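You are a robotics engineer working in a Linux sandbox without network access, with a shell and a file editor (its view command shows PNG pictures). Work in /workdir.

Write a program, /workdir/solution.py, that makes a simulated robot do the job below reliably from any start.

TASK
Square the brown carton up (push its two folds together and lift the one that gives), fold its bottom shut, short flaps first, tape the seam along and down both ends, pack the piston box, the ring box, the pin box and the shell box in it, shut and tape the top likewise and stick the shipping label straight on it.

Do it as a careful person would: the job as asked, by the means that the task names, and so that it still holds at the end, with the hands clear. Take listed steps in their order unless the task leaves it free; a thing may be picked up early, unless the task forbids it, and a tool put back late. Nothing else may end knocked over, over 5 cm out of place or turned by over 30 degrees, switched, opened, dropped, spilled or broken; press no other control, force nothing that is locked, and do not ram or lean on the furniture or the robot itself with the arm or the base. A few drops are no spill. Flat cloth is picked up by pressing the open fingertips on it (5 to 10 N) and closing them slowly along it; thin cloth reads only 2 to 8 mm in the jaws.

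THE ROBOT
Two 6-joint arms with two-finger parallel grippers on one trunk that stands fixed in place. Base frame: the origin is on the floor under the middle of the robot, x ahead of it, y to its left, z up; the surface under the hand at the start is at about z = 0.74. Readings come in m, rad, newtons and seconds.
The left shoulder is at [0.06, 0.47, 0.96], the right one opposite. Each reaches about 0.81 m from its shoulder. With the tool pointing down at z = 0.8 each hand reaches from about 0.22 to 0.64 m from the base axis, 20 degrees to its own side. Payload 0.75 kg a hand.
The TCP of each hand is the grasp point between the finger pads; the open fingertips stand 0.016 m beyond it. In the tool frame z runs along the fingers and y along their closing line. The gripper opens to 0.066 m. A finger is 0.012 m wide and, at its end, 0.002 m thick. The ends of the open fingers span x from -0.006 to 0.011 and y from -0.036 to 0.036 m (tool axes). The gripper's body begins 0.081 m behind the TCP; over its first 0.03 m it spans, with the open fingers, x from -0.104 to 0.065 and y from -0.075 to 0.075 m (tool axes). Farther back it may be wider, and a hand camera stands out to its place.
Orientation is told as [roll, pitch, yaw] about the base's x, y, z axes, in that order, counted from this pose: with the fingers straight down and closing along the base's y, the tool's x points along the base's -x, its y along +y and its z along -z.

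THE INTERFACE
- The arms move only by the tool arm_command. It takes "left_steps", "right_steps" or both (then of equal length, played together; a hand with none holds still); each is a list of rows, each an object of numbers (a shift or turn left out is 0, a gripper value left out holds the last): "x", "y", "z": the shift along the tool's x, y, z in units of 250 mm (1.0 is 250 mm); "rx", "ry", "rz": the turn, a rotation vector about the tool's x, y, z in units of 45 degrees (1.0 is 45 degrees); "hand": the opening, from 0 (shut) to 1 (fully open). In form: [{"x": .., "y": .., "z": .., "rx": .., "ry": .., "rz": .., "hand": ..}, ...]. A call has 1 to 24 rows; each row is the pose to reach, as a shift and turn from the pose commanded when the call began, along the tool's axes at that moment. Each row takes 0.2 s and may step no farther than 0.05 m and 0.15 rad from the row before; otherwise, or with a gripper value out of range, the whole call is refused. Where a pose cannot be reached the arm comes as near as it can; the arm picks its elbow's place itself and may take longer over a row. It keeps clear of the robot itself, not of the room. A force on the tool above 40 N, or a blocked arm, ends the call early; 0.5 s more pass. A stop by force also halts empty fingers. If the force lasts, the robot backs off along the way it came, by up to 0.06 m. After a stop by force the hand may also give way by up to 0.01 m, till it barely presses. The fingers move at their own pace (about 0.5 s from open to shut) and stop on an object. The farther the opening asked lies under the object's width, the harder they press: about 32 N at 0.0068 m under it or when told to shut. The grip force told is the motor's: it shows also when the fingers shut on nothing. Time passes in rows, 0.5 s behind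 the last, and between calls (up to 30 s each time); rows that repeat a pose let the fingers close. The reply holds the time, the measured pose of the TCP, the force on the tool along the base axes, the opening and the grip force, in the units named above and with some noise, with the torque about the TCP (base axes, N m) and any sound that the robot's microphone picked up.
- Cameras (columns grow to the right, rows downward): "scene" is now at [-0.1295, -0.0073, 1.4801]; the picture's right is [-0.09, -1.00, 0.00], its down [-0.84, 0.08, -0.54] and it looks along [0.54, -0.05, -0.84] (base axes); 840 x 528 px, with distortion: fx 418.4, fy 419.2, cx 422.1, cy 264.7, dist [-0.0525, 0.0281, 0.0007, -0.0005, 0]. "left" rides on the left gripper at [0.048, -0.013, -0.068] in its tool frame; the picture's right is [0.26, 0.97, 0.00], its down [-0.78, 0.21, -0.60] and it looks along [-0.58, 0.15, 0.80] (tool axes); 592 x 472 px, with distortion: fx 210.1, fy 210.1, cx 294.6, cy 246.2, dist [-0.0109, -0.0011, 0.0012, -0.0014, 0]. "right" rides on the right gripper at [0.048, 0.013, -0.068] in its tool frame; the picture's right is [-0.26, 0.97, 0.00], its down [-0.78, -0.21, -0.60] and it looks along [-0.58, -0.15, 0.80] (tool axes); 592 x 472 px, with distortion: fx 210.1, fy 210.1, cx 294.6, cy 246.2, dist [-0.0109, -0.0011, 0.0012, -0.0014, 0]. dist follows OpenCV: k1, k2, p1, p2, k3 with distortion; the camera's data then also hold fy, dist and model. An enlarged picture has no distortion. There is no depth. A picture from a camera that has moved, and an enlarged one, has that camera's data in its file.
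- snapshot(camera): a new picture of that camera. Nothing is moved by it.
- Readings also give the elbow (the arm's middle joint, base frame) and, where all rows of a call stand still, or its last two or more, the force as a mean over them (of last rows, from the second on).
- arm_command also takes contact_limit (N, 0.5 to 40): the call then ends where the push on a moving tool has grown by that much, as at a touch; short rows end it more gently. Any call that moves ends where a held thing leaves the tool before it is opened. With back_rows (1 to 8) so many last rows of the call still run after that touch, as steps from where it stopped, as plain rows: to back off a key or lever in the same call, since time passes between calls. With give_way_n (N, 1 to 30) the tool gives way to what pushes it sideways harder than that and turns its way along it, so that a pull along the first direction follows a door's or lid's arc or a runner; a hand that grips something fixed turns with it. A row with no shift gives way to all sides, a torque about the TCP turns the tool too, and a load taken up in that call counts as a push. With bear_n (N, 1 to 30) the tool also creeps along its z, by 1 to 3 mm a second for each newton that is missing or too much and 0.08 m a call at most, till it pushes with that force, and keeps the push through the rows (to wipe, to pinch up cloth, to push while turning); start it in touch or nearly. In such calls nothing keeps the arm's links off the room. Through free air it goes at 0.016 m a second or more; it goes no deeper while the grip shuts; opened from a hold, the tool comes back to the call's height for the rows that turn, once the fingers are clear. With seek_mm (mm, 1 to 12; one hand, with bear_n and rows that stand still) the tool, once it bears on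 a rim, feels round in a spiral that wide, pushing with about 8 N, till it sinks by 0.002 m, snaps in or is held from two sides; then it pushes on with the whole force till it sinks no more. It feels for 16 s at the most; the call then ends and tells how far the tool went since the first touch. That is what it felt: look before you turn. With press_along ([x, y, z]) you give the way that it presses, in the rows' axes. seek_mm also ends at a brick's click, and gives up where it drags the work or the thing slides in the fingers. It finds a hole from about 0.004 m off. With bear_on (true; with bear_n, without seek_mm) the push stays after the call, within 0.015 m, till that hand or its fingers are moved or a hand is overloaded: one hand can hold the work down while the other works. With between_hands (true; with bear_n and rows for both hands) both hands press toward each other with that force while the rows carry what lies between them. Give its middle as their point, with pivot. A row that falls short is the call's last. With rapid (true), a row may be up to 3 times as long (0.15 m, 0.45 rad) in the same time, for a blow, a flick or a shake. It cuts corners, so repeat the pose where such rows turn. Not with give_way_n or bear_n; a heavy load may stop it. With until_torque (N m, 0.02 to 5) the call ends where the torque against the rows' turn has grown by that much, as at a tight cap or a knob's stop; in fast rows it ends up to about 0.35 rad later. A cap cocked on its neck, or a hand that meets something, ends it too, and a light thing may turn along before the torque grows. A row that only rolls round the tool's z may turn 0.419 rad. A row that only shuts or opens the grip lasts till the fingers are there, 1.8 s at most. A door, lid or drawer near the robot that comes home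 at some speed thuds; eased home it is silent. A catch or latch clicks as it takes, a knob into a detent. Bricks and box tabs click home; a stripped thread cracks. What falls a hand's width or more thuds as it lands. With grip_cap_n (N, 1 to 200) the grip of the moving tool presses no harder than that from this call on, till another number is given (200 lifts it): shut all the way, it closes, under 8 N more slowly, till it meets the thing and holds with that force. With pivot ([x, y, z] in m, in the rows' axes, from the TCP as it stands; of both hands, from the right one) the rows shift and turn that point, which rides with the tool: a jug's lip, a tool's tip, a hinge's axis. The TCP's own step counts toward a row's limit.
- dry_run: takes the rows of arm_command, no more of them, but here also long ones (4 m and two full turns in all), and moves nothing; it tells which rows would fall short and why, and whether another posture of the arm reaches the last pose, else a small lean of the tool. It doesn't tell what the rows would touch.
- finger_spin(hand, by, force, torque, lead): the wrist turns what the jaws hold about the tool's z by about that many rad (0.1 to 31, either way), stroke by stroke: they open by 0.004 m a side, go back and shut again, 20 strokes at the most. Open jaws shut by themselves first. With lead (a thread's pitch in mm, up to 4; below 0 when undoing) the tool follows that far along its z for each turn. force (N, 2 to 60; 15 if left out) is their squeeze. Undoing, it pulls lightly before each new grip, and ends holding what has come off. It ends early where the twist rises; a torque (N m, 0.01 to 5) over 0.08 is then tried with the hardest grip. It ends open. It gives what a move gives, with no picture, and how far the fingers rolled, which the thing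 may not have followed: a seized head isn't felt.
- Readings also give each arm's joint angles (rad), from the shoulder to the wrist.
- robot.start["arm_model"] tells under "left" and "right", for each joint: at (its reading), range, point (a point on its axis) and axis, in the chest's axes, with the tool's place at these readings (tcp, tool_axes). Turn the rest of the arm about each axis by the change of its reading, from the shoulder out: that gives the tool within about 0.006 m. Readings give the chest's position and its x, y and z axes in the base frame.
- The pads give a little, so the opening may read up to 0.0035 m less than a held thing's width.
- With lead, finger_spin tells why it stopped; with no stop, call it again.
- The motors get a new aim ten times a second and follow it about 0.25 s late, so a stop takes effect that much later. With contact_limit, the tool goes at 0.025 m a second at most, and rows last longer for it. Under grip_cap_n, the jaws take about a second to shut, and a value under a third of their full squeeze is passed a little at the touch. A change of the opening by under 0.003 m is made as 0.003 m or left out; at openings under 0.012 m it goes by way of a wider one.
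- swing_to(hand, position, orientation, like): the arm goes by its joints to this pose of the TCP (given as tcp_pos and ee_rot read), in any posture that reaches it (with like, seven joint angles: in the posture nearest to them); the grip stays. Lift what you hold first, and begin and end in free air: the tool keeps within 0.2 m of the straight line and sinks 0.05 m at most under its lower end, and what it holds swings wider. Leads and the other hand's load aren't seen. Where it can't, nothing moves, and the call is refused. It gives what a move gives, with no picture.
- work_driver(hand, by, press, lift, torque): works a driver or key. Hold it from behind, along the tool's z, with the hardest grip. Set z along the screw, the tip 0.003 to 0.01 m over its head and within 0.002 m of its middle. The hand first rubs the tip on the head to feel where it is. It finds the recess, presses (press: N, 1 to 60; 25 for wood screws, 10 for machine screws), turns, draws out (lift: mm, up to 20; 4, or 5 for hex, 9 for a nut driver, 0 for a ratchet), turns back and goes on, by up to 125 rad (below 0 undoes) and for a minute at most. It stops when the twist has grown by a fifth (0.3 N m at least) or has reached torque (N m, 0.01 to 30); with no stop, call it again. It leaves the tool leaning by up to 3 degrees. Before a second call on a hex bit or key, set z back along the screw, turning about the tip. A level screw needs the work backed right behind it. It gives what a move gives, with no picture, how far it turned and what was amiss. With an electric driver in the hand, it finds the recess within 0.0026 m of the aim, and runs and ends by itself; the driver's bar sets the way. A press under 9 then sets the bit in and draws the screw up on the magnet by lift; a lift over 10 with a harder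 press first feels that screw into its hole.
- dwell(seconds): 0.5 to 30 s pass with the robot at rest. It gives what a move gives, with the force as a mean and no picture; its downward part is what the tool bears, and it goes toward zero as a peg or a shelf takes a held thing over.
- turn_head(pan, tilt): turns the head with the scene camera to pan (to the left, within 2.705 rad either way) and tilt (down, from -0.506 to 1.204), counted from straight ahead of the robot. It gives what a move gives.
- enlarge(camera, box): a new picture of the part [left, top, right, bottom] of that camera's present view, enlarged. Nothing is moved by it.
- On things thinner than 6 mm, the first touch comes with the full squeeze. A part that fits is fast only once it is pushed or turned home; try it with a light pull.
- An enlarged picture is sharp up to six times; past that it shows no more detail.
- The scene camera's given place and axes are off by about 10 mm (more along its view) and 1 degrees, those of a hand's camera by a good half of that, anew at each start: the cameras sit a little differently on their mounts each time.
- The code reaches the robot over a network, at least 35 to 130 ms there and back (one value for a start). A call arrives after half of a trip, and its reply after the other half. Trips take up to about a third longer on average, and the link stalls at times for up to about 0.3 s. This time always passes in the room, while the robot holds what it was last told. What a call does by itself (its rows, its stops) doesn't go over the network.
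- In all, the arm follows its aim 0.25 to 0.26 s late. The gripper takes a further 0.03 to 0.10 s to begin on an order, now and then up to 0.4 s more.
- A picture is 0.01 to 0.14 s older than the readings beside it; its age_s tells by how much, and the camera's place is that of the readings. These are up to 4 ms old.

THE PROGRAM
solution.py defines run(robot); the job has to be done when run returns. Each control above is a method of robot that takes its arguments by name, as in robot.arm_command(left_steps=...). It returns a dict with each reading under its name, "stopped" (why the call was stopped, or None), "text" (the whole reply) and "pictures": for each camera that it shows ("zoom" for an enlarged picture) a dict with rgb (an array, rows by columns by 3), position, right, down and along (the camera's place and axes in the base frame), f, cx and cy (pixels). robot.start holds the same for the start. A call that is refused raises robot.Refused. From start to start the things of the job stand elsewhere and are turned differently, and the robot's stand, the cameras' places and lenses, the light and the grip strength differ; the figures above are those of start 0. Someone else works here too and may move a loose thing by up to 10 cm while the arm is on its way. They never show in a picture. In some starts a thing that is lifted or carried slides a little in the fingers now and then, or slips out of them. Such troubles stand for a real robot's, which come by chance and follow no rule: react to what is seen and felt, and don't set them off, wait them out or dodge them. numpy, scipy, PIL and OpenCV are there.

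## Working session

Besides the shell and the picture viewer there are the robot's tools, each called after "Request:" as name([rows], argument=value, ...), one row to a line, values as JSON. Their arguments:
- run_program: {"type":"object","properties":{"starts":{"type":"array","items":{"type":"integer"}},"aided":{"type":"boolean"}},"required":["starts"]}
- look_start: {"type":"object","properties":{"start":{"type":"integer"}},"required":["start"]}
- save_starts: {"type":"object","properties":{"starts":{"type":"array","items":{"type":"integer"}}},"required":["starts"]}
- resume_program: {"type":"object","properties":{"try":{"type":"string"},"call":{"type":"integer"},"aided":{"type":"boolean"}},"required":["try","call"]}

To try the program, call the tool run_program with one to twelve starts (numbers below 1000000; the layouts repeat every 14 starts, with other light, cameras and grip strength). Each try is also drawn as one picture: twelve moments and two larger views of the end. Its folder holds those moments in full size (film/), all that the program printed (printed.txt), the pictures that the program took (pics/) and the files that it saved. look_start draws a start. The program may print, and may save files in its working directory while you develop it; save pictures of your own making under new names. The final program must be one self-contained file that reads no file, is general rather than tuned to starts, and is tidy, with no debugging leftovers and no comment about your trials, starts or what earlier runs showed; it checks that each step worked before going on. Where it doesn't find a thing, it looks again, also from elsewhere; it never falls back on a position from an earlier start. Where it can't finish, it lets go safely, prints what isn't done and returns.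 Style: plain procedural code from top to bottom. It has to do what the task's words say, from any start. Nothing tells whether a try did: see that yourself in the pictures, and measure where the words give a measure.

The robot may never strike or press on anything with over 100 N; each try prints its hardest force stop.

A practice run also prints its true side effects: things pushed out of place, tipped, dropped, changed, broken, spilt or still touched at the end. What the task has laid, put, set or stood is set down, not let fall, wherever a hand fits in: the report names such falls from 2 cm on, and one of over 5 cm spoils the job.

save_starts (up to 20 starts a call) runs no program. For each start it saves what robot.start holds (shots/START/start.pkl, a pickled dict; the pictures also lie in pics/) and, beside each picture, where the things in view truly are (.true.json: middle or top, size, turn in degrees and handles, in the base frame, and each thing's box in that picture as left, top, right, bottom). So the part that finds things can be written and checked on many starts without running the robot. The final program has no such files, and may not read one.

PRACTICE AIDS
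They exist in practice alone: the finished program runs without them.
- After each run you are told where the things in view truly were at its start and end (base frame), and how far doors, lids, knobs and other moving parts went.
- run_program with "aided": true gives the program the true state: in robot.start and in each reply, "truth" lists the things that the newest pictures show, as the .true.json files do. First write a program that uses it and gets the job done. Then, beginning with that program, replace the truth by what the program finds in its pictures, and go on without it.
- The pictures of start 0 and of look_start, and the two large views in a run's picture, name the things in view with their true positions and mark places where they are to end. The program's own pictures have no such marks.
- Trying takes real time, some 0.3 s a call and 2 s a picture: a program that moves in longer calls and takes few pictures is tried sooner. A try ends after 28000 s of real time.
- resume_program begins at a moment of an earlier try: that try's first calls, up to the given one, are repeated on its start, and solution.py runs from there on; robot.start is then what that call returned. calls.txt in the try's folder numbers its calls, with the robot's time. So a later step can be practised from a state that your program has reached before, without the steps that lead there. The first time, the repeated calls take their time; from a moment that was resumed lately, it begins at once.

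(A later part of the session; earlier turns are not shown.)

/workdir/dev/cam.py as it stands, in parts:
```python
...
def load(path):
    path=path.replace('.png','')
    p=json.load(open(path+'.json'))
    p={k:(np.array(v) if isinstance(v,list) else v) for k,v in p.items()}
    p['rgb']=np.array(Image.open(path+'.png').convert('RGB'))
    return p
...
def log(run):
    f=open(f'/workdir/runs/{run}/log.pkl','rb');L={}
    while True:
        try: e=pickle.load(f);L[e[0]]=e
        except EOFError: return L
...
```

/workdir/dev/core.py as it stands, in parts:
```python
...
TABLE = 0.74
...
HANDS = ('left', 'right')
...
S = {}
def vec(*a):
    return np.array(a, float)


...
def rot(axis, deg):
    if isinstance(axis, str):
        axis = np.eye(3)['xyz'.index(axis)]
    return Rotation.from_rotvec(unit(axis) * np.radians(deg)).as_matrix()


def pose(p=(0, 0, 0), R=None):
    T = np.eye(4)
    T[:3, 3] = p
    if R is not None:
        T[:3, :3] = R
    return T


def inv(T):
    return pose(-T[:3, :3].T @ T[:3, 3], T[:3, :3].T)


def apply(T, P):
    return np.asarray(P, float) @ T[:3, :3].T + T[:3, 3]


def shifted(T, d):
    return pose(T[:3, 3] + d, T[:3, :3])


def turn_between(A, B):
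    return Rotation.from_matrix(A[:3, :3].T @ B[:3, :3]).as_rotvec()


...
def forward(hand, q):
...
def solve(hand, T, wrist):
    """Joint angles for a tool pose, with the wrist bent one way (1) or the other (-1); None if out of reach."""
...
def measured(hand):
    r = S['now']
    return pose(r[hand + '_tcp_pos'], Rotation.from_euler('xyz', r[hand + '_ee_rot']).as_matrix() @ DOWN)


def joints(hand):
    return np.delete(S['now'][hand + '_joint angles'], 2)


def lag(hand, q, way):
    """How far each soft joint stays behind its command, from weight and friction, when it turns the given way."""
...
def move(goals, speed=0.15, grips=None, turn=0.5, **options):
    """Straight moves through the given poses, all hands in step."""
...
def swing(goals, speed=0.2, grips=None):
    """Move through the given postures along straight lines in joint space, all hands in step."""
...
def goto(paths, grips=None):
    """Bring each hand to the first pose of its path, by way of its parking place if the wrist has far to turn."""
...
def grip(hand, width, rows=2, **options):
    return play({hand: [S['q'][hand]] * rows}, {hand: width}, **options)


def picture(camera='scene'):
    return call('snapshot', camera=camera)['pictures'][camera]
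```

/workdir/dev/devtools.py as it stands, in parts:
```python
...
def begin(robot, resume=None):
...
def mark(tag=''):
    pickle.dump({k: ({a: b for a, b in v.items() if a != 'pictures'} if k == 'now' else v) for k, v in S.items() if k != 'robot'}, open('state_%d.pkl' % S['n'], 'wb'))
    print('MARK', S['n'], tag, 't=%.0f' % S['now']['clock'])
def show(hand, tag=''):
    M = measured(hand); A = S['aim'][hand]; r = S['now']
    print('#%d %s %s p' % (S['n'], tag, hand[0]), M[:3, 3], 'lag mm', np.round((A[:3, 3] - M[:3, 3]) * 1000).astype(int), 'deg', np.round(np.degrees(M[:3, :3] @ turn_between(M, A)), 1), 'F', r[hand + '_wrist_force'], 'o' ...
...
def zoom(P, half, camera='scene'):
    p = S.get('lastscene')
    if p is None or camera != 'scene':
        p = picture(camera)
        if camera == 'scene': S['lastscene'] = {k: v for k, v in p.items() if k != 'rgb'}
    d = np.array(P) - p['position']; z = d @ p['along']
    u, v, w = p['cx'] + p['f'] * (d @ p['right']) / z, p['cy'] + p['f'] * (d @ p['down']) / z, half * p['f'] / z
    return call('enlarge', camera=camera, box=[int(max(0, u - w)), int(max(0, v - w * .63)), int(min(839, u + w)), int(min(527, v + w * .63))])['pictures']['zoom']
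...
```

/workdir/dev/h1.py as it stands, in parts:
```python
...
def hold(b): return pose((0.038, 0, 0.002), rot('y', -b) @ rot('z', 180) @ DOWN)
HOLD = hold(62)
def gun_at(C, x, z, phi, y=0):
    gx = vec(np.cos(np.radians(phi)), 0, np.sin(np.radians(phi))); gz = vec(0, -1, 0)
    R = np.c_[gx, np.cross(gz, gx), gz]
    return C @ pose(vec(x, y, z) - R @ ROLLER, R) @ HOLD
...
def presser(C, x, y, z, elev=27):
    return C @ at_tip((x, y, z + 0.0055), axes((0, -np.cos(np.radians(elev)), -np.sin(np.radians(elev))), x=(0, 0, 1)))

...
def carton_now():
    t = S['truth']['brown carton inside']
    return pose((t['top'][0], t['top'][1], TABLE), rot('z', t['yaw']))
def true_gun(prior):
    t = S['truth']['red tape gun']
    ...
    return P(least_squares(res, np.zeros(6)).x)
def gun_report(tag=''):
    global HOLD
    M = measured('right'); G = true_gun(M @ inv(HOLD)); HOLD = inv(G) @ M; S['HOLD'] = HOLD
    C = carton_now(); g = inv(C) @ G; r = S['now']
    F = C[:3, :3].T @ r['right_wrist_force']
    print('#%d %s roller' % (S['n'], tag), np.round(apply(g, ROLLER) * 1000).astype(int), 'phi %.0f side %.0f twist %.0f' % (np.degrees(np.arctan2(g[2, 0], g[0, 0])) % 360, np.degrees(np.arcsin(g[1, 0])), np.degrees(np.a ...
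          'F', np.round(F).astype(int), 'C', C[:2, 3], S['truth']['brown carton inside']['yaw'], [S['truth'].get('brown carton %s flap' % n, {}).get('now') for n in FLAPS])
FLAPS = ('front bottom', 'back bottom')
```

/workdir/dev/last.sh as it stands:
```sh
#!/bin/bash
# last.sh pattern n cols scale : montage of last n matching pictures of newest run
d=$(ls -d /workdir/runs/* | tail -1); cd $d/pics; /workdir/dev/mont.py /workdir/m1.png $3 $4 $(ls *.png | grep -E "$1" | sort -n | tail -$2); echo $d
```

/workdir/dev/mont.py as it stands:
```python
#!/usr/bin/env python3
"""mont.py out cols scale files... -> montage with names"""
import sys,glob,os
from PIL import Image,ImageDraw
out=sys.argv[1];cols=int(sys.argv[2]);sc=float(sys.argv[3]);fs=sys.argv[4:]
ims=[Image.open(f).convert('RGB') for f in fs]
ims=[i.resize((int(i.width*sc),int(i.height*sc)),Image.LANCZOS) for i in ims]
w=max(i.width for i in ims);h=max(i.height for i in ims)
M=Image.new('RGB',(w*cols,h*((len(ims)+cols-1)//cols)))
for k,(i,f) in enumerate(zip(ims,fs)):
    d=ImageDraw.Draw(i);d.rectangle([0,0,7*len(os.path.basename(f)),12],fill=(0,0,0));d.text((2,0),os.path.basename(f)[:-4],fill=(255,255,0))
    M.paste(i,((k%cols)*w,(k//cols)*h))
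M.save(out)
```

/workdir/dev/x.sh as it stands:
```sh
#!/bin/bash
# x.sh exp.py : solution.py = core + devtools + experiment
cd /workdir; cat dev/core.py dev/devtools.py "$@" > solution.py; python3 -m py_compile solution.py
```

Request:
resume_program(try="022_start6", call=156, aided=true)

```text
start 6: the program ran to its end; ended at 215 s after 17 calls; force stops 0; side effects: pk carton front bottom is still touched; pk gun is still touched; pk carton back bottom is still touched; picture: runs/023_start6/film.png
truly, at the start (base frame, m): brown carton middle [0.415, 0.035, 0.742], turned -90.0 degrees; piston box middle [0.56, 0.275, 0.766], turned -33.0 degrees; brown carton inside top [0.37, 0.035, 0.818], turned -90.0 degrees; ring box middle [0.335, 0.339, 0.75], turned -177.0 degrees; pin box middle [0.611, 0.187, 0.752], turned -18.0 degrees; shell box middle [0.448, 0.37, 0.754], turned -120.0 degrees; shipping label middle [0.615, -0.31, 0.815], turned -90.0 degrees; brown carton back bottom flap middle [0.326, -0.115, 0.751], turned to 0.0 degrees (shut 90.0, open 0.0); brown carton back wall middle [0.415, -0.115, 0.751], turned to 178.0 degrees (shut 90.0, open 0.0); brown carton front bottom flap middle [0.326, 0.035, 0.742], turned to 0.0 degrees (shut 90.0, open 0.0); brown carton left bottom flap middle [0.33, 0.065, 0.748], turned to 0.0 degrees (shut 90.0, open 0.0); brown carton left wall middle [0.415, 0.065, 0.748], turned to 2.0 degrees (shut 90.0, open 0.0); brown carton back top flap middle [0.504, -0.115, 0.751], turned to 0.0 degrees (shut 90.0, open 0.0); brown carton front top flap middle [0.504, 0.035, 0.742], turned to 0.0 degrees (shut 90.0, open 0.0); brown carton left top flap middle [0.5, 0.065, 0.748], turned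 to 0.0 degrees (shut 90.0, open 0.0); label feeder middle [0.641, -0.31, 0.777], turned -90.0 degrees
truly, at the end (base frame, m): brown carton middle [0.301, -0.076, 0.866], turned -44.0 degrees; piston box middle [0.56, 0.275, 0.766], turned -33.0 degrees; brown carton inside top [0.354, -0.02, 0.911], turned -44.0 degrees; ring box middle [0.335, 0.339, 0.75], turned -177.0 degrees; pin box middle [0.611, 0.187, 0.752], turned -18.0 degrees; shell box middle [0.448, 0.37, 0.754], turned -120.0 degrees; shipping label middle [0.615, -0.31, 0.815], turned -90.0 degrees; brown carton front bottom flap middle [0.328, -0.048, 0.917], turned to 90.5 degrees (shut 90.0, open 0.0); brown carton back bottom flap middle [0.386, 0.003, 0.917], turned to 90.0 degrees (shut 90.0, open 0.0); brown carton left bottom flap middle [0.306, 0.024, 0.908], turned to 97.4 degrees (shut 90.0, open 0.0); brown carton right bottom flap middle [0.407, -0.07, 0.909], turned to 95.8 degrees (shut 90.0, open 0.0); red tape gun middle [0.434, -0.097, 1.073], turned 52.0 degrees; brown carton back wall middle [0.413, 0.03, 0.866], turned to 92.6 degrees (shut 90.0, open 0.0); brown carton left wall middle [0.28, 0.052, 0.866], turned to 87.4 degrees (shut 90.0, open 0.0); brown carton right wall middle [0.434, -0.097, 0.866], turned to 87.4 degrees (shut 90.0, open 0.0); brown carton back top flap middle [0.412, 0.03, 0.778], turned to 0.8 degrees (shut 90.0, open 0.0)
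truly, parts that move: brown carton back bottom flap turns from 90 (shut) to 0 (open) degrees: 0 at the start, 0 to 90.1 on the way, 90 at the end; brown carton back wall turns from 90 (shut) to 0 (open) degrees: 178 at the start, 92.6 to 178 on the way, 92.6 at the end; brown carton front bottom flap turns from 90 (shut) to 0 (open) degrees: 0 at the start, 0 to 90.5 on the way, 90.5 at the end; brown carton left bottom flap turns from 90 (shut) to 0 (open) degrees: 0 at the start, 0 to 97.5 on the way, 97.4 at the end; brown carton left wall turns from 90 (shut) to 0 (open) degrees: 2 at the start, 2 to 87.4 on the way, 87.4 at the end; brown carton back top flap turns from 90 (shut) to 0 (open) degrees: 0 at the start, -0.6 to 0.8 on the way, 0.8 at the end; brown carton front top flap turns from 90 (shut) to 0 (open) degrees: 0 at the start, 0 to 4 on the way, 1.4 at the end; brown carton left top flap turns from 90 (shut) to 0 (open) degrees: 0 at the start, 0 to 0 on the way, -0 at the end
#157  roller [181 -60 204] phi 257 side -15 twist -1 F [-3 -9 -9] C [ 0.354 -0.021] -44.0 [90.5, 90.0]
#158 160 170 245 roller [163   2 169] phi 246 side 0 twist -1 F [ 5  8 -2] C [ 0.354 -0.02 ] -44.0 [90.5, 90.0]
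#159 145 127 235 roller [148   3 130] phi 236 side 1 twist -1 F [-1  1 -3] C [ 0.354 -0.02 ] -44.0 [90.5, 90.0]
#160 135 127 235 roller [136   0 128] phi 235 side -0 twist 0 F [ 5  6 -4] C [ 0.354 -0.02 ] -44.0 [90.5, 90.0]
#161 125 127 235 roller [127   1 126] phi 236 side -0 twist 0 F [ 5  7 -3] C [ 0.354 -0.02 ] -44.0 [90.5, 90.0]
#162 116 127 235 roller [126  -1 125] phi 236 side 0 twist 2 F [ 7  7 -5] C [ 0.354 -0.02 ] -44.0 [90.5, 90.0]
#164 116 142 235 roller [125  -2 139] phi 236 side -0 twist 0 F [ 1 -1 -7] C [ 0.354 -0.02 ] -44.0 [90.5, 90.0]
#165 116 157 235 roller [125  -2 154] phi 236 side -0 twist 0 F [ 2  0 -7] C [ 0.354 -0.02 ] -44.0 [90.5, 90.0]
#166 116 172 235 roller [124  -3 168] phi 236 side 0 twist 2 F [ 2  0 -7] C [ 0.354 -0.02 ] -44.0 [90.5, 90.0]
#167 114 182 240 roller [121   4 183] phi 241 side 1 twist -1 F [ 0  0 -7] C [ 0.354 -0.02 ] -44.0 [90.5, 90.0]
#168 110 186 245 roller [116   1 188] phi 246 side 1 twist 1 F [ 5  7 -1] C [ 0.354 -0.02 ] -44.0 [90.5, 90.0]
#169 105 188 250 roller [105   2 191] phi 250 side 0 twist -1 F [ 4  8 -2] C [ 0.354 -0.02 ] -44.0 [90.5, 90.0]
#171 85 185 260 roller [ 85   1 191] phi 260 side 1 twist 1 F [2 7 1] C [ 0.354 -0.02 ] -44.0 [90.5, 90.1]
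  #172 heard: rip
#172 60 185 270 roller [ 61   5 191] phi 270 side 1 twist -3 F [ 0  0 -5] C [ 0.354 -0.02 ] -44.0 [90.5, 90.0]
MARK 173  t=214
```

```bash
cd /workdir && dev/last.sh zoom 3 3 0.75
```

```text
/workdir/runs/023_start6
```

View /workdir/m1.png

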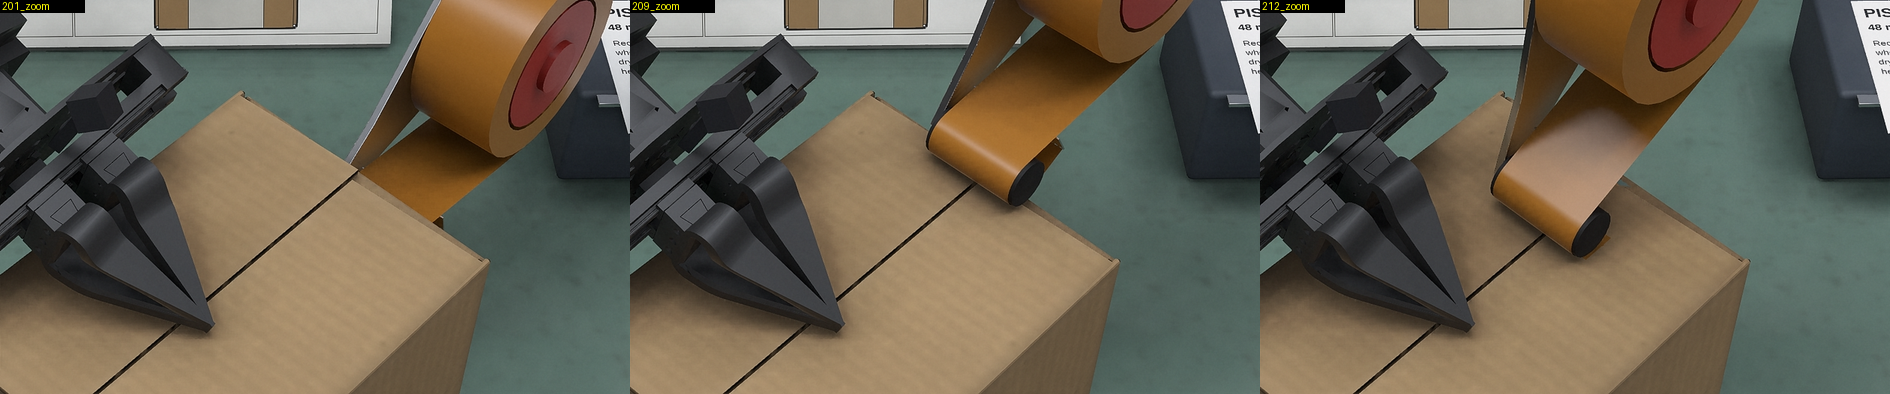

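```bash
cd /workdir && ls runs/023_start6 runs/023_start6/film && python3 -c "
from PIL import Image
im=Image.open('runs/023_start6/film.png'); print(im.size)"; cat runs/021_start6/printed.txt | tail -30
```

```text
runs/023_start6:
calls.txt
film
film.png
log.pkl
pics
printed.txt
solution.py
state_173.pkl

runs/023_start6/film:
00_168s.png
01_168s.png
02_177s.png
03_177s.png
04_188s.png
05_188s.png
06_196s.png
07_196s.png
08_207s.png
09_207s.png
10_215s.png
11_215s.png
(1280, 1000)
#139  l p [ 0.338 -0.011  0.946] lag mm [ -3   4 -28] deg [ 2.9  0.5 -0.6] F [-0.7, 1.7, 8.8] o 0.0 19.9 
#140  bbf=72.6 btf=-0.5 bw=92.6 fbf=72.6 ftf=2.6 lbf=97.5 lw=87.4 rbf=96.9 [0.299, -0.079, 0.866] -44.0 90
#141  l p [ 0.338 -0.012  0.934] lag mm [ -3   5 -28] deg [ 2.9  0.5 -0.5] F [0.3, 2.0, 7.9] o 0.0 20.3 
#142  bbf=81.9 bw=92.6 fbf=82.0 ftf=2.5 lbf=97.5 lw=87.4 rbf=96.9 [0.299, -0.079, 0.866] -44.0 90
#146  r p [ 0.387 -0.452  0.8  ] lag mm [-3 -3 -4] deg [-0.   0.2 -0.1] F [1.4, 0.9, 2.1] o 0.0657 0.1 
#148  r p [ 0.387 -0.454  0.773] lag mm [-3 -1 -2] deg [ 0.1  0.5 -0.1] F [0.9, 0.1, 2.2] o 0.0657 0.1 
#151  r p [ 0.397 -0.464  1.07 ] lag mm [0 2 0] deg [ 0. -0. -0.] F [1.6, -0.2, -8.5] o 0.0218 27.8 
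#154  r p [ 0.575 -0.243  1.126] lag mm [ 1  1 -2] deg [ 0.3  0.4 -0.2] F [-6.9, -1.6, -6.3] o 0.0218 27.8 
   gun centre [0.304 0.002 0.33 ] phi 242 side 4 ['red tape gun']
#155  bbf=85.1 bw=92.6 fbf=85.4 ftf=2.3 lbf=97.5 lw=87.4 rbf=96.8 [0.299, -0.079, 0.866] -44.0 90
MARK 155  t=194
#156 (0.125, 0.125, 235) r p [ 0.545 -0.212  1.009] lag mm [-3  3 -1] deg [0.5 1.  0.1] F [7.2, 0.4, -5.1] o 0.0218 27.9 
   gun centre [0.25  0.004 0.216] phi 233 side 4 ['red tape gun']
#157  bbf=85.4 bw=92.6 fbf=85.9 ftf=2.3 lbf=97.5 lw=87.4 rbf=96.8 rw=87.4 [0.299, -0.079, 0.866] -44.0 90
  #158 heard: rip
#158 (0.112, 0.125, 235) r p [ 0.539 -0.209  1.009] lag mm [-7 10 -2] deg [1.1 2.1 0.1] F [10.8, -2.0, -4.6] o 0.0218 27.8 
   gun centre [0.247 0.002 0.215] phi 235 side 4 ['red tape gun']
#159  bbf=85.6 bw=92.6 fbf=86.0 ftf=2.3 lbf=97.5 lw=87.4 rbf=96.8 rw=87.4 [0.299, -0.079, 0.866] -44.0 90
#160 (0.114, 0.17, 240) r p [ 0.529 -0.198  1.064] lag mm [-5  6 -1] deg [ 1.   1.8 -0.1] F [2.7, -1.2, -7.6] o 0.0218 28.0 
   gun centre [0.237 0.004 0.268] phi 241 side 4 ['red tape gun']
#161  bbf=85.7 bw=92.6 fbf=86.2 ftf=2.3 lbf=97.5 lw=87.4 rbf=96.8 rw=87.4 [0.299, -0.079, 0.866] -44.0 90
#162 (0.07, 0.18, 258) r p [ 0.464 -0.136  1.121] lag mm [-10  11 -16] deg [ 1.   4.5 -0.2] F [10.5, -1.9, 3.3] o 0.0238 27.9 
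   gun centre [0.173 0.003 0.323] phi 267 side 5 ['red tape gun']
#163  bbf=86.1 bw=90.7 fbf=86.6 ftf=2.3 lbf=97.4 lw=89.3 rbf=94.0 rw=89.3 [0.299, -0.079, 0.866] -44.0 90
  #164 heard: snap, rip
#164 (0.03, 0.18, 250) r p [ 0.453 -0.126  1.099] lag mm [-10  12  -6] deg [1.4 3.3 0.2] F [4.4, -2.5, -1.8] o 0.0248 27.4 
   gun centre [0.154 0.002 0.3  ] phi 262 side 4 ['red tape gun']
#165  bbf=86.4 bw=92.6 fbf=87.0 ftf=1.1 lbf=97.4 lw=87.4 rbf=94.0 rw=87.4 [0.274, -0.052, 0.866] -40.0 90
MARK 166  t=207
```

View /workdir/runs/023_start6/film.png

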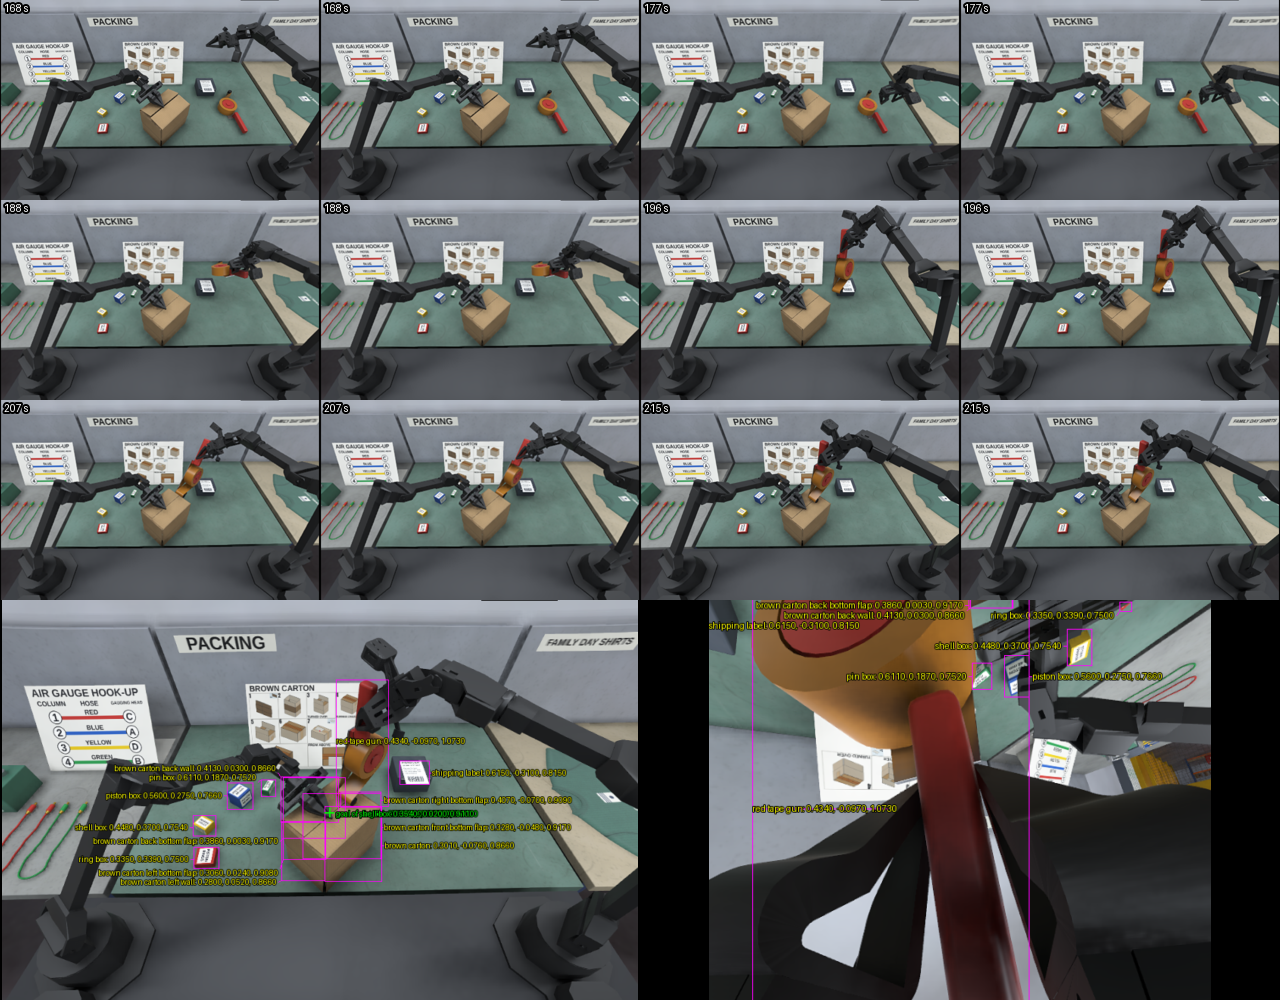

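```bash
cd /workdir && cat > dev/e1.py <<'E'
def run(robot):
    global HOLD
    begin(robot, ('022_start6', 156)); H = 0.177; HOLD = hold(47)
    picture(); gun_report()
    def go(x, z, phi, speed=0.04):
        move({'right': gun_at(carton_now(), x, z, phi)}, speed); gun_report('%d %d %d' % (x * 1000, z * 1000, phi))
    go(0.16, 0.17, 245, 0.1); go(0.145, H - 0.05, 235); go(0.13, H - 0.05, 235)
    for x in (0.118, 0.113, 0.108): go(x, H - 0.05, 235)
    for z in (0.035, 0.02, 0.005): go(0.110, H - z, 235)
    for a, phi in ((30, 240), (60, 245), (90, 250)):
        a = np.radians(a); go(0.107 + 0.004 * np.cos(a), H + 0.004 * np.sin(a), phi)
    for x, phi in ((0.085, 260), (0.06, 270)): go(x, H + 0.003, phi)
    zoom((0.42, -0.08, 0.9), 0.15)
    C = carton_now()
    move({'left': presser(C, -0.02, 0.045, H - 0.035)}, 0.04); gun_report('left back')
    for x, phi in ((0.02, 270), (-0.02, 270), (-0.06, 275), (-0.09, 280)): go(x, H + 0.003, phi)
    zoom((0.35, -0.02, 0.9), 0.17); mark()
    for a, phi in ((90, 285), (120, 290), (150, 295), (180, 300)):
        a = np.radians(a); go(-0.101 + 0.004 * np.cos(a), H + 0.004 * np.sin(a), phi)
    zoom((0.33, 0.0, 0.9), 0.17)
    for z in (0.015, 0.03, 0.05): go(-0.104, H - z, 305)
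    zoom((0.33, 0.0, 0.9), 0.17)
    mark()
E
dev/x.sh dev/h1.py dev/e1.py
```

```text
(no output)
```

Request:
resume_program(try="022_start6", call=156, aided=true)

```text
start 6: the program crashed; ended at 230 s after 27 calls; force stops 0; side effects: pk carton back bottom is still touched; pk carton front bottom is still touched; pk gun is still touched; picture: runs/024_start6/film.png
truly, at the start (base frame, m): brown carton middle [0.415, 0.035, 0.742], turned -90.0 degrees; piston box middle [0.56, 0.275, 0.766], turned -33.0 degrees; brown carton inside top [0.37, 0.035, 0.818], turned -90.0 degrees; ring box middle [0.335, 0.339, 0.75], turned -177.0 degrees; pin box middle [0.611, 0.187, 0.752], turned -18.0 degrees; shell box middle [0.448, 0.37, 0.754], turned -120.0 degrees; shipping label middle [0.615, -0.31, 0.815], turned -90.0 degrees; brown carton back bottom flap middle [0.326, -0.115, 0.751], turned to 0.0 degrees (shut 90.0, open 0.0); brown carton back wall middle [0.415, -0.115, 0.751], turned to 178.0 degrees (shut 90.0, open 0.0); brown carton front bottom flap middle [0.326, 0.035, 0.742], turned to 0.0 degrees (shut 90.0, open 0.0); brown carton left bottom flap middle [0.33, 0.065, 0.748], turned to 0.0 degrees (shut 90.0, open 0.0); brown carton left wall middle [0.415, 0.065, 0.748], turned to 2.0 degrees (shut 90.0, open 0.0); brown carton back top flap middle [0.504, -0.115, 0.751], turned to 0.0 degrees (shut 90.0, open 0.0); brown carton front top flap middle [0.504, 0.035, 0.742], turned to 0.0 degrees (shut 90.0, open 0.0); brown carton left top flap middle [0.5, 0.065, 0.748], turned to 0.0 degrees (shut 90.0, open 0.0); label feeder middle [0.641, -0.31, 0.777], turned -90.0 degrees
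truly, at the end (base frame, m): brown carton middle [0.329, -0.036, 0.866], turned -44.0 degrees; piston box middle [0.56, 0.275, 0.766], turned -33.0 degrees; ring box middle [0.335, 0.339, 0.75], turned -177.0 degrees; shell box middle [0.448, 0.37, 0.754], turned -120.0 degrees; shipping label middle [0.615, -0.31, 0.815], turned -90.0 degrees; brown carton back bottom flap middle [0.413, 0.043, 0.917], turned to 90.5 degrees (shut 90.0, open 0.0); brown carton front bottom flap middle [0.356, -0.009, 0.917], turned to 90.5 degrees (shut 90.0, open 0.0); brown carton left bottom flap middle [0.334, 0.064, 0.908], turned to 97.4 degrees (shut 90.0, open 0.0); brown carton right bottom flap middle [0.434, -0.03, 0.91], turned to 93.9 degrees (shut 90.0, open 0.0); brown carton back wall middle [0.44, 0.07, 0.866], turned to 91.9 degrees (shut 90.0, open 0.0); red tape gun middle [0.25, 0.076, 1.073], turned -42.0 degrees; brown carton left wall middle [0.308, 0.092, 0.866], turned to 88.2 degrees (shut 90.0, open 0.0); brown carton right wall middle [0.461, -0.058, 0.866], turned to 88.2 degrees (shut 90.0, open 0.0); brown carton left top flap middle [0.308, 0.092, 0.781], turned to -0.0 degrees (shut 90.0, open 0.0); brown carton front top flap middle [0.328, -0.037, 0.778], turned to -1.3 degrees (shut 90.0, open 0.0); leaflet middle [0.809, 0.05, 0.873], turned -90.0 degrees
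truly, parts that move: brown carton back bottom flap turns from 90 (shut) to 0 (open) degrees: 0 at the start, 0 to 90.5 on the way, 90.5 at the end; brown carton back wall turns from 90 (shut) to 0 (open) degrees: 178 at the start, 91.8 to 178 on the way, 91.9 at the end; brown carton front bottom flap turns from 90 (shut) to 0 (open) degrees: 0 at the start, 0 to 90.6 on the way, 90.5 at the end; brown carton left bottom flap turns from 90 (shut) to 0 (open) degrees: 0 at the start, 0 to 97.6 on the way, 97.4 at the end; brown carton left wall turns from 90 (shut) to 0 (open) degrees: 2 at the start, 2 to 88.2 on the way, 88.2 at the end; brown carton back top flap turns from 90 (shut) to 0 (open) degrees: 0 at the start, 0 to 0 on the way, 0 at the end; brown carton front top flap turns from 90 (shut) to 0 (open) degrees: 0 at the start, -1.3 to 1.5 on the way, -1.3 at the end; brown carton left top flap turns from 90 (shut) to 0 (open) degrees: 0 at the start, 0 to 0 on the way, -0 at the end
4  0 -7] C [ 0.354 -0.02 ] -44.0 [90.5, 90.0]
#166 110 172 235 roller [124   0 167] phi 237 side 1 twist -1 F [ 3  0 -8] C [ 0.354 -0.02 ] -44.0 [90.5, 90.0]
#167 110 179 240 roller [125   0 175] phi 242 side 0 twist 1 F [ 4  1 -6] C [ 0.354 -0.02 ] -44.0 [90.5, 90.0]
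#168 109 180 245 roller [120   2 183] phi 246 side 1 twist 1 F [ 7  7 -1] C [ 0.354 -0.02 ] -44.0 [90.5, 90.0]
#169 107 181 250 roller [121   0 182] phi 252 side 1 twist 1 F [ 6  7 -1] C [ 0.354 -0.02 ] -44.0 [90.5, 90.0]
  #170 heard: rip
#170 85 180 260 roller [120   5 182] phi 266 side 1 twist -2 F [8 5 2] C [ 0.354 -0.02 ] -44.0 [90.5, 90.0]
#171 60 180 270 roller [ 44   3 195] phi 264 side 2 twist 2 F [ 0 -1 -6] C [ 0.351 -0.017] -44.0 [90.6, 90.4]
#173 left back roller [ 44   3 196] phi 264 side 2 twist 1 F [ 0  1 -6] C [ 0.351 -0.017] -44.0 [90.6, 90.4]
  #174 heard: snap
#174 20 180 270 roller [ 20   0 191] phi 270 side 1 twist 3 F [ 2 -6 -3] C [ 0.351 -0.017] -44.0 [90.5, 90.4]
#175 -20 180 270 roller [-20  10 191] phi 270 side 2 twist -4 F [ 3 -6 -4] C [ 0.351 -0.017] -44.0 [90.5, 90.4]
#176 -60 180 275 roller [-58   2 191] phi 275 side 1 twist 3 F [ 4 -6 -4] C [ 0.351 -0.017] -44.0 [90.5, 90.4]
#177 -90 180 280 roller [-88   7 191] phi 280 side 1 twist -4 F [ 4 -5 -4] C [ 0.351 -0.017] -44.0 [90.5, 90.4]
MARK 178  t=224
#179 -101 181 285 roller [-101    3  191] phi 284 side 1 twist 1 F [ 5 -6 -5] C [ 0.351 -0.017] -44.0 [90.5, 90.5]
#180 -103 180 290 roller [-103    3  191] phi 290 side 1 twist -0 F [ 7 -6 -6] C [ 0.351 -0.017] -44.0 [90.5, 90.5]
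#181 -104 179 295 roller [-106    3  191] phi 294 side 1 twist -1 F [ 7 -7 -5] C [ 0.351 -0.017] -44.0 [90.5, 90.5]
#182 -105 177 300 roller [-115   -1  184] phi 298 side 1 twist -1 F [ 1 -4 -2] C [ 0.351 -0.017] -44.0 [90.5, 90.5]
Traceback (most recent call last):
  File "solution.py", line 398, in run
    for z in (0.015, 0.03, 0.05): go(-0.104, H - z, 305)
                                  ~~^^^^^^^^^^^^^^^^^^^^
  File "solution.py", line 383, in go
    move({'right': gun_at(carton_now(), x, z, phi)}, speed); gun_report('%d %d %d' % (x * 1000, z * 1000, phi))
    ~~~~^^^^^^^^^^^^^^^^^^^^^^^^^^^^^^^^^^^^^^^^^^^^^^^^^^^
  File "solution.py", line 208, in move
    raise RuntimeError('out of reach')
RuntimeError: out of reach
```

```bash
cd /workdir && head -16 runs/024_start6/printed.txt; dev/last.sh zoom 3 3 0.75
```

```text
#157  roller [181 -60 204] phi 257 side -15 twist -1 F [ -5  -9 -10] C [ 0.354 -0.021] -44.0 [90.5, 90.0]
#158 160 170 245 roller [163   1 170] phi 245 side 0 twist -1 F [ 5  8 -2] C [ 0.354 -0.02 ] -44.0 [90.5, 90.0]
#159 145 127 235 roller [148   3 130] phi 236 side 1 twist -1 F [ 1  0 -2] C [ 0.354 -0.02 ] -44.0 [90.5, 90.0]
#160 130 127 235 roller [134   1 126] phi 236 side 0 twist -0 F [ 5  7 -4] C [ 0.354 -0.02 ] -44.0 [90.5, 90.0]
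#161 118 127 235 roller [125  -2 127] phi 236 side 0 twist 2 F [ 7  6 -4] C [ 0.354 -0.02 ] -44.0 [90.5, 90.0]
#162 113 127 235 roller [126   2 122] phi 238 side 1 twist -1 F [ 7  7 -4] C [ 0.354 -0.02 ] -44.0 [90.5, 90.0]
#163 108 127 235 roller [124   2 122] phi 238 side 1 twist 0 F [ 5  1 -2] C [ 0.354 -0.02 ] -44.0 [90.5, 90.0]
#164 110 142 235 roller [126  -1 135] phi 238 side 1 twist 1 F [ 0 -3 -7] C [ 0.354 -0.02 ] -44.0 [90.5, 90.0]
  #165 heard: rip
#165 110 157 235 roller [125  -2 149] phi 237 side 1 twist 1 F [ 4  0 -7] C [ 0.354 -0.02 ] -44.0 [90.5, 90.0]
#166 110 172 235 roller [124   0 167] phi 237 side 1 twist -1 F [ 3  0 -8] C [ 0.354 -0.02 ] -44.0 [90.5, 90.0]
#167 110 179 240 roller [125   0 175] phi 242 side 0 twist 1 F [ 4  1 -6] C [ 0.354 -0.02 ] -44.0 [90.5, 90.0]
#168 109 180 245 roller [120   2 183] phi 246 side 1 twist 1 F [ 7  7 -1] C [ 0.354 -0.02 ] -44.0 [90.5, 90.0]
#169 107 181 250 roller [121   0 182] phi 252 side 1 twist 1 F [ 6  7 -1] C [ 0.354 -0.02 ] -44.0 [90.5, 90.0]
  #170 heard: rip
#170 85 180 260 roller [120   5 182] phi 266 side 1 twist -2 F [8 5 2] C [ 0.354 -0.02 ] -44.0 [90.5, 90.0]
/workdir/runs/024_start6
```

View /workdir/m1.png

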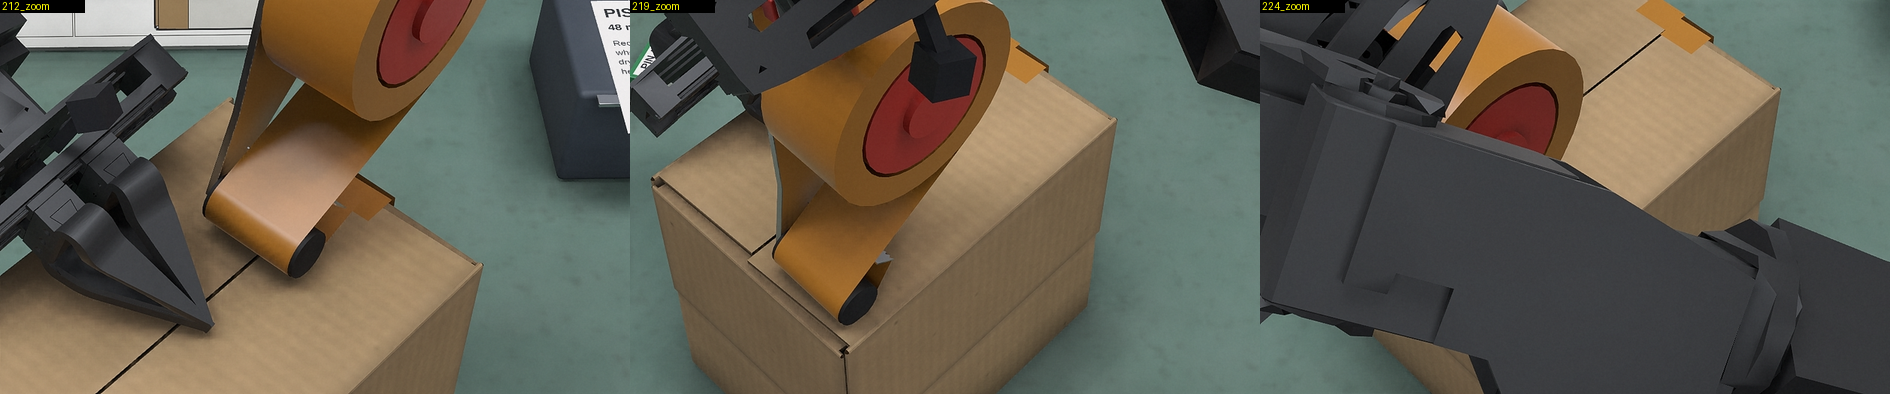

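```bash
cd /workdir && cat > dev/stiff.py <<'E'
import sys; sys.path.insert(0,'/workdir/dev')
from cam import *
exec(open('/workdir/dev/core.py').read())
np.set_printoptions(precision=3, suppress=True, linewidth=200)
def jac(h,q):
    T=forward(h,q); J=np.zeros((6,6))
    for i in range(6):
        U=forward(h,q+1e-5*np.eye(6)[i]); J[:3,i]=(U[:3,3]-T[:3,3])/1e-5; J[3:,i]=T[:3,:3]@turn_between(T,U)/1e-5
    return J
X=[];Y=[]
for run,st in (('022_start6',('019_start6',137)),('024_start6',('022_start6',156)),('021_start6',('019_start6',137))):
    s=pickle.load(open('/workdir/runs/%s/state_%d.pkl'%st,'rb')); sent=dict(s['sent'])
    for n,(n_,name,args,r,aim) in log(run).items():
        if 'clock' not in r: continue
        S['now']=r
        for h in HANDS:
            if h+'_steps' in args:
                w=args[h+'_steps'][-1]; sent[h]=sent[h]@pose(vec(*[w[k] for k in 'xyz'])*.25,Rotation.from_rotvec(vec(*[w['r'+k] for k in 'xyz'])*np.pi/4).as_matrix())
                if r['stopped']: sent={k:measured(k) for k in HANDS}; continue
                q=joints(h); qm=solve(h,measured(h),np.sign(q[4])); qc=solve(h,sent[h],np.sign(q[4]))
                if qc is None: continue
                d=(qc-qm+np.pi)%(2*np.pi)-np.pi
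                tau=jac(h,q).T@np.r_[r[h+'_wrist_force'],r[h+'_wrist_torque']]
                own=np.radians(0)
                S['load']={h:(0,np.zeros(3))}
                X.append(np.degrees(d-lag(h,q,np.zeros(6))));Y.append(tau)
X=np.array(X);Y=np.array(Y);print(len(X))
for j in range(6):
    A=np.c_[-Y[:,j],np.ones(len(X))]; c=np.linalg.lstsq(A,X[:,j],rcond=None)[0]
    print(j+1,'deg/Nm %.3f off %.3f rms %.3f'%(c[0],c[1],(A@c-X[:,j]).std()),'tau range',Y[:,j].min().round(2),Y[:,j].max().round(2))
E
python3 dev/stiff.py
```

```text
47
1 deg/Nm 0.273 off 0.075 rms 0.280 tau range -4.31 1.87
2 deg/Nm 0.488 off 0.696 rms 1.180 tau range -6.28 3.95
3 deg/Nm 0.346 off 0.112 rms 0.755 tau range -3.37 4.09
4 deg/Nm 0.891 off -0.141 rms 0.451 tau range -1.9 2.08
5 deg/Nm -0.025 off -0.020 rms 0.524 tau range -2.4 2.35
6 deg/Nm 3.957 off -0.019 rms 0.478 tau range -0.76 0.32
```

```bash
cd /workdir && cat > /tmp/l.py <<'E'
import sys; sys.path.insert(0,'/workdir/dev')
from cam import *
exec(open('/workdir/dev/core.py').read())
np.set_printoptions(precision=2, suppress=True, linewidth=200)
def jac(h,q):
    T=forward(h,q); J=np.zeros((6,6))
    for i in range(6):
        U=forward(h,q+1e-5*np.eye(6)[i]); J[:3,i]=(U[:3,3]-T[:3,3])/1e-5; J[3:,i]=T[:3,:3]@turn_between(T,U)/1e-5
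    return J
run=sys.argv[1]; h='right'
for n,(n_,name,args,r,aim) in log(run).items():
    if 'clock' not in r or h+'_steps' not in args: continue
    S['now']=r; q=joints(h); qm=solve(h,measured(h),np.sign(q[4])); qa=solve(h,aim[h],np.sign(q[4]))
    tau=jac(h,q).T@np.r_[r[h+'_wrist_force'],r[h+'_wrist_torque']]
    print(n,np.degrees(q).round().astype(int),'lag',np.degrees(qa-qm).round(1),'tau',tau.round(1),'M',np.array(r[h+'_wrist_torque']),r[h+'_opening'])
E
python3 /tmp/l.py 024_start6
```

```text
158 [ 15  19  72  41  62 -33] lag [-0.   0.   0.2  0.6 -0.  -0.2] tau [-1.3  2.6 -0.4 -0.4 -1.6 -0.1] M [-0.1   0.    0.04] 0.0218
159 [ 12  25  77  54  63 -43] lag [ 0.   0.3  0.3  0.3 -0.2  0.4] tau [-0.4  1.   0.4 -0.5 -0.3 -0.1] M [-0.17 -0.16 -0.06] 0.0218
160 [ 13  25  79  55  62 -45] lag [ 0.  -0.2  0.5  0.3 -0.1  0.2] tau [-1.1  2.7 -0.1 -0.5 -1.5 -0.1] M [-0.17 -0.05  0.08] 0.0218
161 [ 14  23  81  55  61 -45] lag [0.3 0.2 0.2 0.5 0.3 0.7] tau [-2.4  2.4 -0.3 -0.9 -1.7 -0.3] M [-0.31 -0.18  0.12] 0.0218
162 [ 14  22  82  54  59 -44] lag [ 0.5 -0.1  0.6  0.6  0.1  1.2] tau [-2.6  2.5 -0.6 -0.8 -2.  -0.3] M [-0.31 -0.28  0.02] 0.0218
163 [ 14  22  82  56  59 -46] lag [0.6 0.4 0.1 1.  0.5 1.4] tau [-2.6  0.6 -0.7 -1.1 -1.6 -0.5] M [-0.58 -0.63 -0.18] 0.0218
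164 [ 14  22  80  55  62 -44] lag [ 0.6  0.3 -0.   0.6  0.4  1.9] tau [-0.8  2.9  2.5 -1.8 -0.  -0.5] M [-0.47 -0.6  -0.13] 0.0218
165 [ 13  22  78  54  64 -41] lag [ 0.7  0.3 -0.3  0.8  0.5  2.3] tau [-2.1  3.4  1.7 -1.9 -1.  -0.5] M [-0.5  -0.66 -0.14] 0.0221
166 [ 13  22  75  53  66 -38] lag [ 0.8  0.2 -0.1  0.7  0.6  1.8] tau [-1.7  4.   2.3 -1.9 -0.6 -0.4] M [-0.38 -0.55 -0.13] 0.0221
167 [ 16  19  74  48  64 -36] lag [0.7 0.  0.3 0.6 0.4 1.2] tau [-1.9  3.2  1.6 -1.6 -0.6 -0.4] M [-0.37 -0.35  0.05] 0.0221
168 [ 19  16  75  43  62 -32] lag [ 0.7  0.1  0.8  0.4 -0.   0.9] tau [-2.9  1.7 -1.  -0.8 -1.9 -0.2] M [-0.2  -0.16  0.07] 0.0221
169 [ 23  13  76  36  59 -28] lag [0.7 0.2 0.4 0.5 0.1 1. ] tau [-2.   1.9 -0.7 -0.8 -1.6 -0.3] M [-0.29 -0.24  0.07] 0.0221
170 [ 33   8  78  19  53 -18] lag [1.3 0.7 0.4 0.8 0.5 2.8] tau [-3.5  0.2 -1.6 -1.8 -1.4 -0.7] M [-0.73 -0.53  0.09] 0.0228
171 [45  6 78  7 51 -6] lag [ 0.1  0.9  0.4 -0.1  0.6 -0.2] tau [ 0.   3.1  2.8 -0.   0.9  0.1] M [ 0.1   0.   -0.03] 0.0218
174 [54  7 77 -7 52  7] lag [ 0.1  0.9  0.3 -0.4  0.4 -0.2] tau [-0.6  0.6  2.2  0.1  1.4  0.1] M [0.13 0.15 0.04] 0.0218
175 [ 60   9  74 -15  54  18] lag [ 0.1  0.8  0.3  0.1  0.4 -0.4] tau [-0.9  0.8  2.4  0.1  1.5  0.1] M [0.16 0.1  0.05] 0.0218
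176 [ 69  13  68 -22  59  21] lag [ 0.2  0.9  0.1  0.3  0.4 -0.4] tau [-0.9  0.8  2.3  0.2  1.6  0. ] M [0.09 0.11 0.08] 0.0218
177 [ 76  20  57 -31  68  28] lag [ 0.2  1.1 -0.   0.1  0.3 -0.1] tau [-1.2  1.1  2.2  0.2  1.5  0.1] M [0.14 0.05 0.05] 0.0218
179 [ 80  25  50 -33  73  24] lag [ 0.1  0.7  0.6  0.1  0.1 -0. ] tau [-1.1  1.4  2.2  0.3  1.6  0.1] M [0.22 0.06 0.05] 0.0218
180 [ 83  31  41 -38  80  23] lag [ 0.1  0.6  0.8  0.1 -0.2  0.4] tau [-2.   1.5  2.4  0.2  2.1  0.1] M [0.06 0.13 0.04] 0.0218
181 [ 86  38  30 -42  86  19] lag [ 0.1 -0.1  2.3  0.1 -0.7  0.9] tau [-1.7  0.9  1.7  0.   2.   0. ] M [0.1  0.02 0.08] 0.0218
182 [ 89  47  17 -47  91  16] lag [-0.5  2.7 -3.5 -0.   1.6 -2.5] tau [0.5 0.  0.2 0.6 0.6 0.3] M [0.36 0.37 0.07] 0.0218
```

```bash
cd /workdir
python3 - <<'E'
s=open('/workdir/dev/h1.py').read()
s=s.replace("""    t = S['truth']['brown carton inside']
    return pose((t['top'][0], t['top'][1], TABLE), rot('z', t['yaw']))
def true_gun""","""    t = S['truth']['brown carton']
    return pose((t['centre'][0], t['centre'][1], TABLE), rot('z', t['yaw'])) @ pose((0.003, 0.0768, 0))
def true_gun""")
s=s.replace("def gun_report(tag=''):","def gun_report(tag='', update=True):").replace("HOLD = inv(G) @ M; S['HOLD'] = HOLD","HOLD = S['HOLD'] = inv(G) @ M if update else HOLD")
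s=s.replace("S['truth']['brown carton inside']['yaw']","S['truth']['brown carton']['yaw'], 'j6 %.1f' % np.degrees(S['q']['right'] - solve('right', M, np.sign(S['q']['right'][4])))[5]")
open('/workdir/dev/h1.py','w').write(s)
E
cat > dev/e1.py <<'E'
def run(robot):
    global HOLD
    begin(robot, ('019_start6', 137)); S['load'] = {h: (0, np.zeros(3)) for h in HANDS}; HOLD = hold(28)
    picture(); C = carton_now(); H = 0.177
    move({'left': [presser(C, -0.02, -0.018, H + 0.003), presser(C, -0.02, -0.016, H - 0.04)]}, 0.03); show('left')
    t = S['truth']['red tape gun']; G = pose(t['handles'][0], rot('z', t['yaw'] + 12))
    E = pose((0.245, -0.0335, -0.029))
    arc = [G @ E @ pose(R=rot('y', a)) @ inv(E) @ hold(a) for a in np.linspace(0, 30, 4)]
    over = shifted(arc[0], (0, 0, 0.15))
    goto({'right': [over] + arc}, {'right': 0.066})
    move({'right': arc[0]}, 0.06)
    grip('right', 0); S['load']['right'] = (0.3, np.zeros(3))
    move({'right': arc[1:]}, 0.08)
    S['load']['right'] = (0.48, apply(inv(HOLD), (0.11, 0, 0)))
    move({'right': shifted(arc[-1], (0, 0, 0.14))})
    for x, z, phi in ((0.17, 0.2, 250), (0.12, 0.127, 230), (0.12, 0.19, 250), (0, 0.19, 275), (-0.12, 0.19, 300), (-0.1, 0.127, 325)):
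        print(np.degrees(solve('right', gun_at(C, x, z, phi), 1)).round())
    swing({'right': solve('right', gun_at(C, 0.19, 0.2, 250), 1)}, 0.15); picture(); gun_report()
    move({'right': gun_at(C, 0.15, H - 0.05, 230)}, 0.1); gun_report()
    move({'right': gun_at(C, 0.14, H - 0.05, 230)}, 0.1); gun_report()
    mark()
    def go(x, z, phi, speed=0.04):
        move({'right': gun_at(C, x, z, phi)}, speed); gun_report('%d %d %d' % (x * 1000, z * 1000, phi), False)
    for x in (0.11, 0.10, 0.09): go(x, H - 0.05, 230)
    for z in (0.03, 0.01, -0.005, -0.015): go(0.093, H - z, 235)
    go(0.09, H - 0.003, 245); zoom((0.42, -0.08, 0.9), 0.15)
    for x, phi in ((0.075, 255), (0.055, 270)): go(x, H - 0.003, phi)
    zoom((0.42, -0.08, 0.9), 0.15); mark()
    move({'left': [presser(C, -0.02, -0.016, H + 0.02), presser(C, -0.02, 0.05, H + 0.02), presser(C, -0.02, 0.05, H - 0.035)]}, 0.06); gun_report('left back', False)
    for x, phi in ((0.02, 275), (-0.02, 280), (-0.06, 285), (-0.095, 295)): go(x, H - 0.003, phi)
    zoom((0.35, -0.02, 0.9), 0.17); mark()
E
dev/x.sh dev/h1.py dev/e1.py
```

```text
(no output)
```

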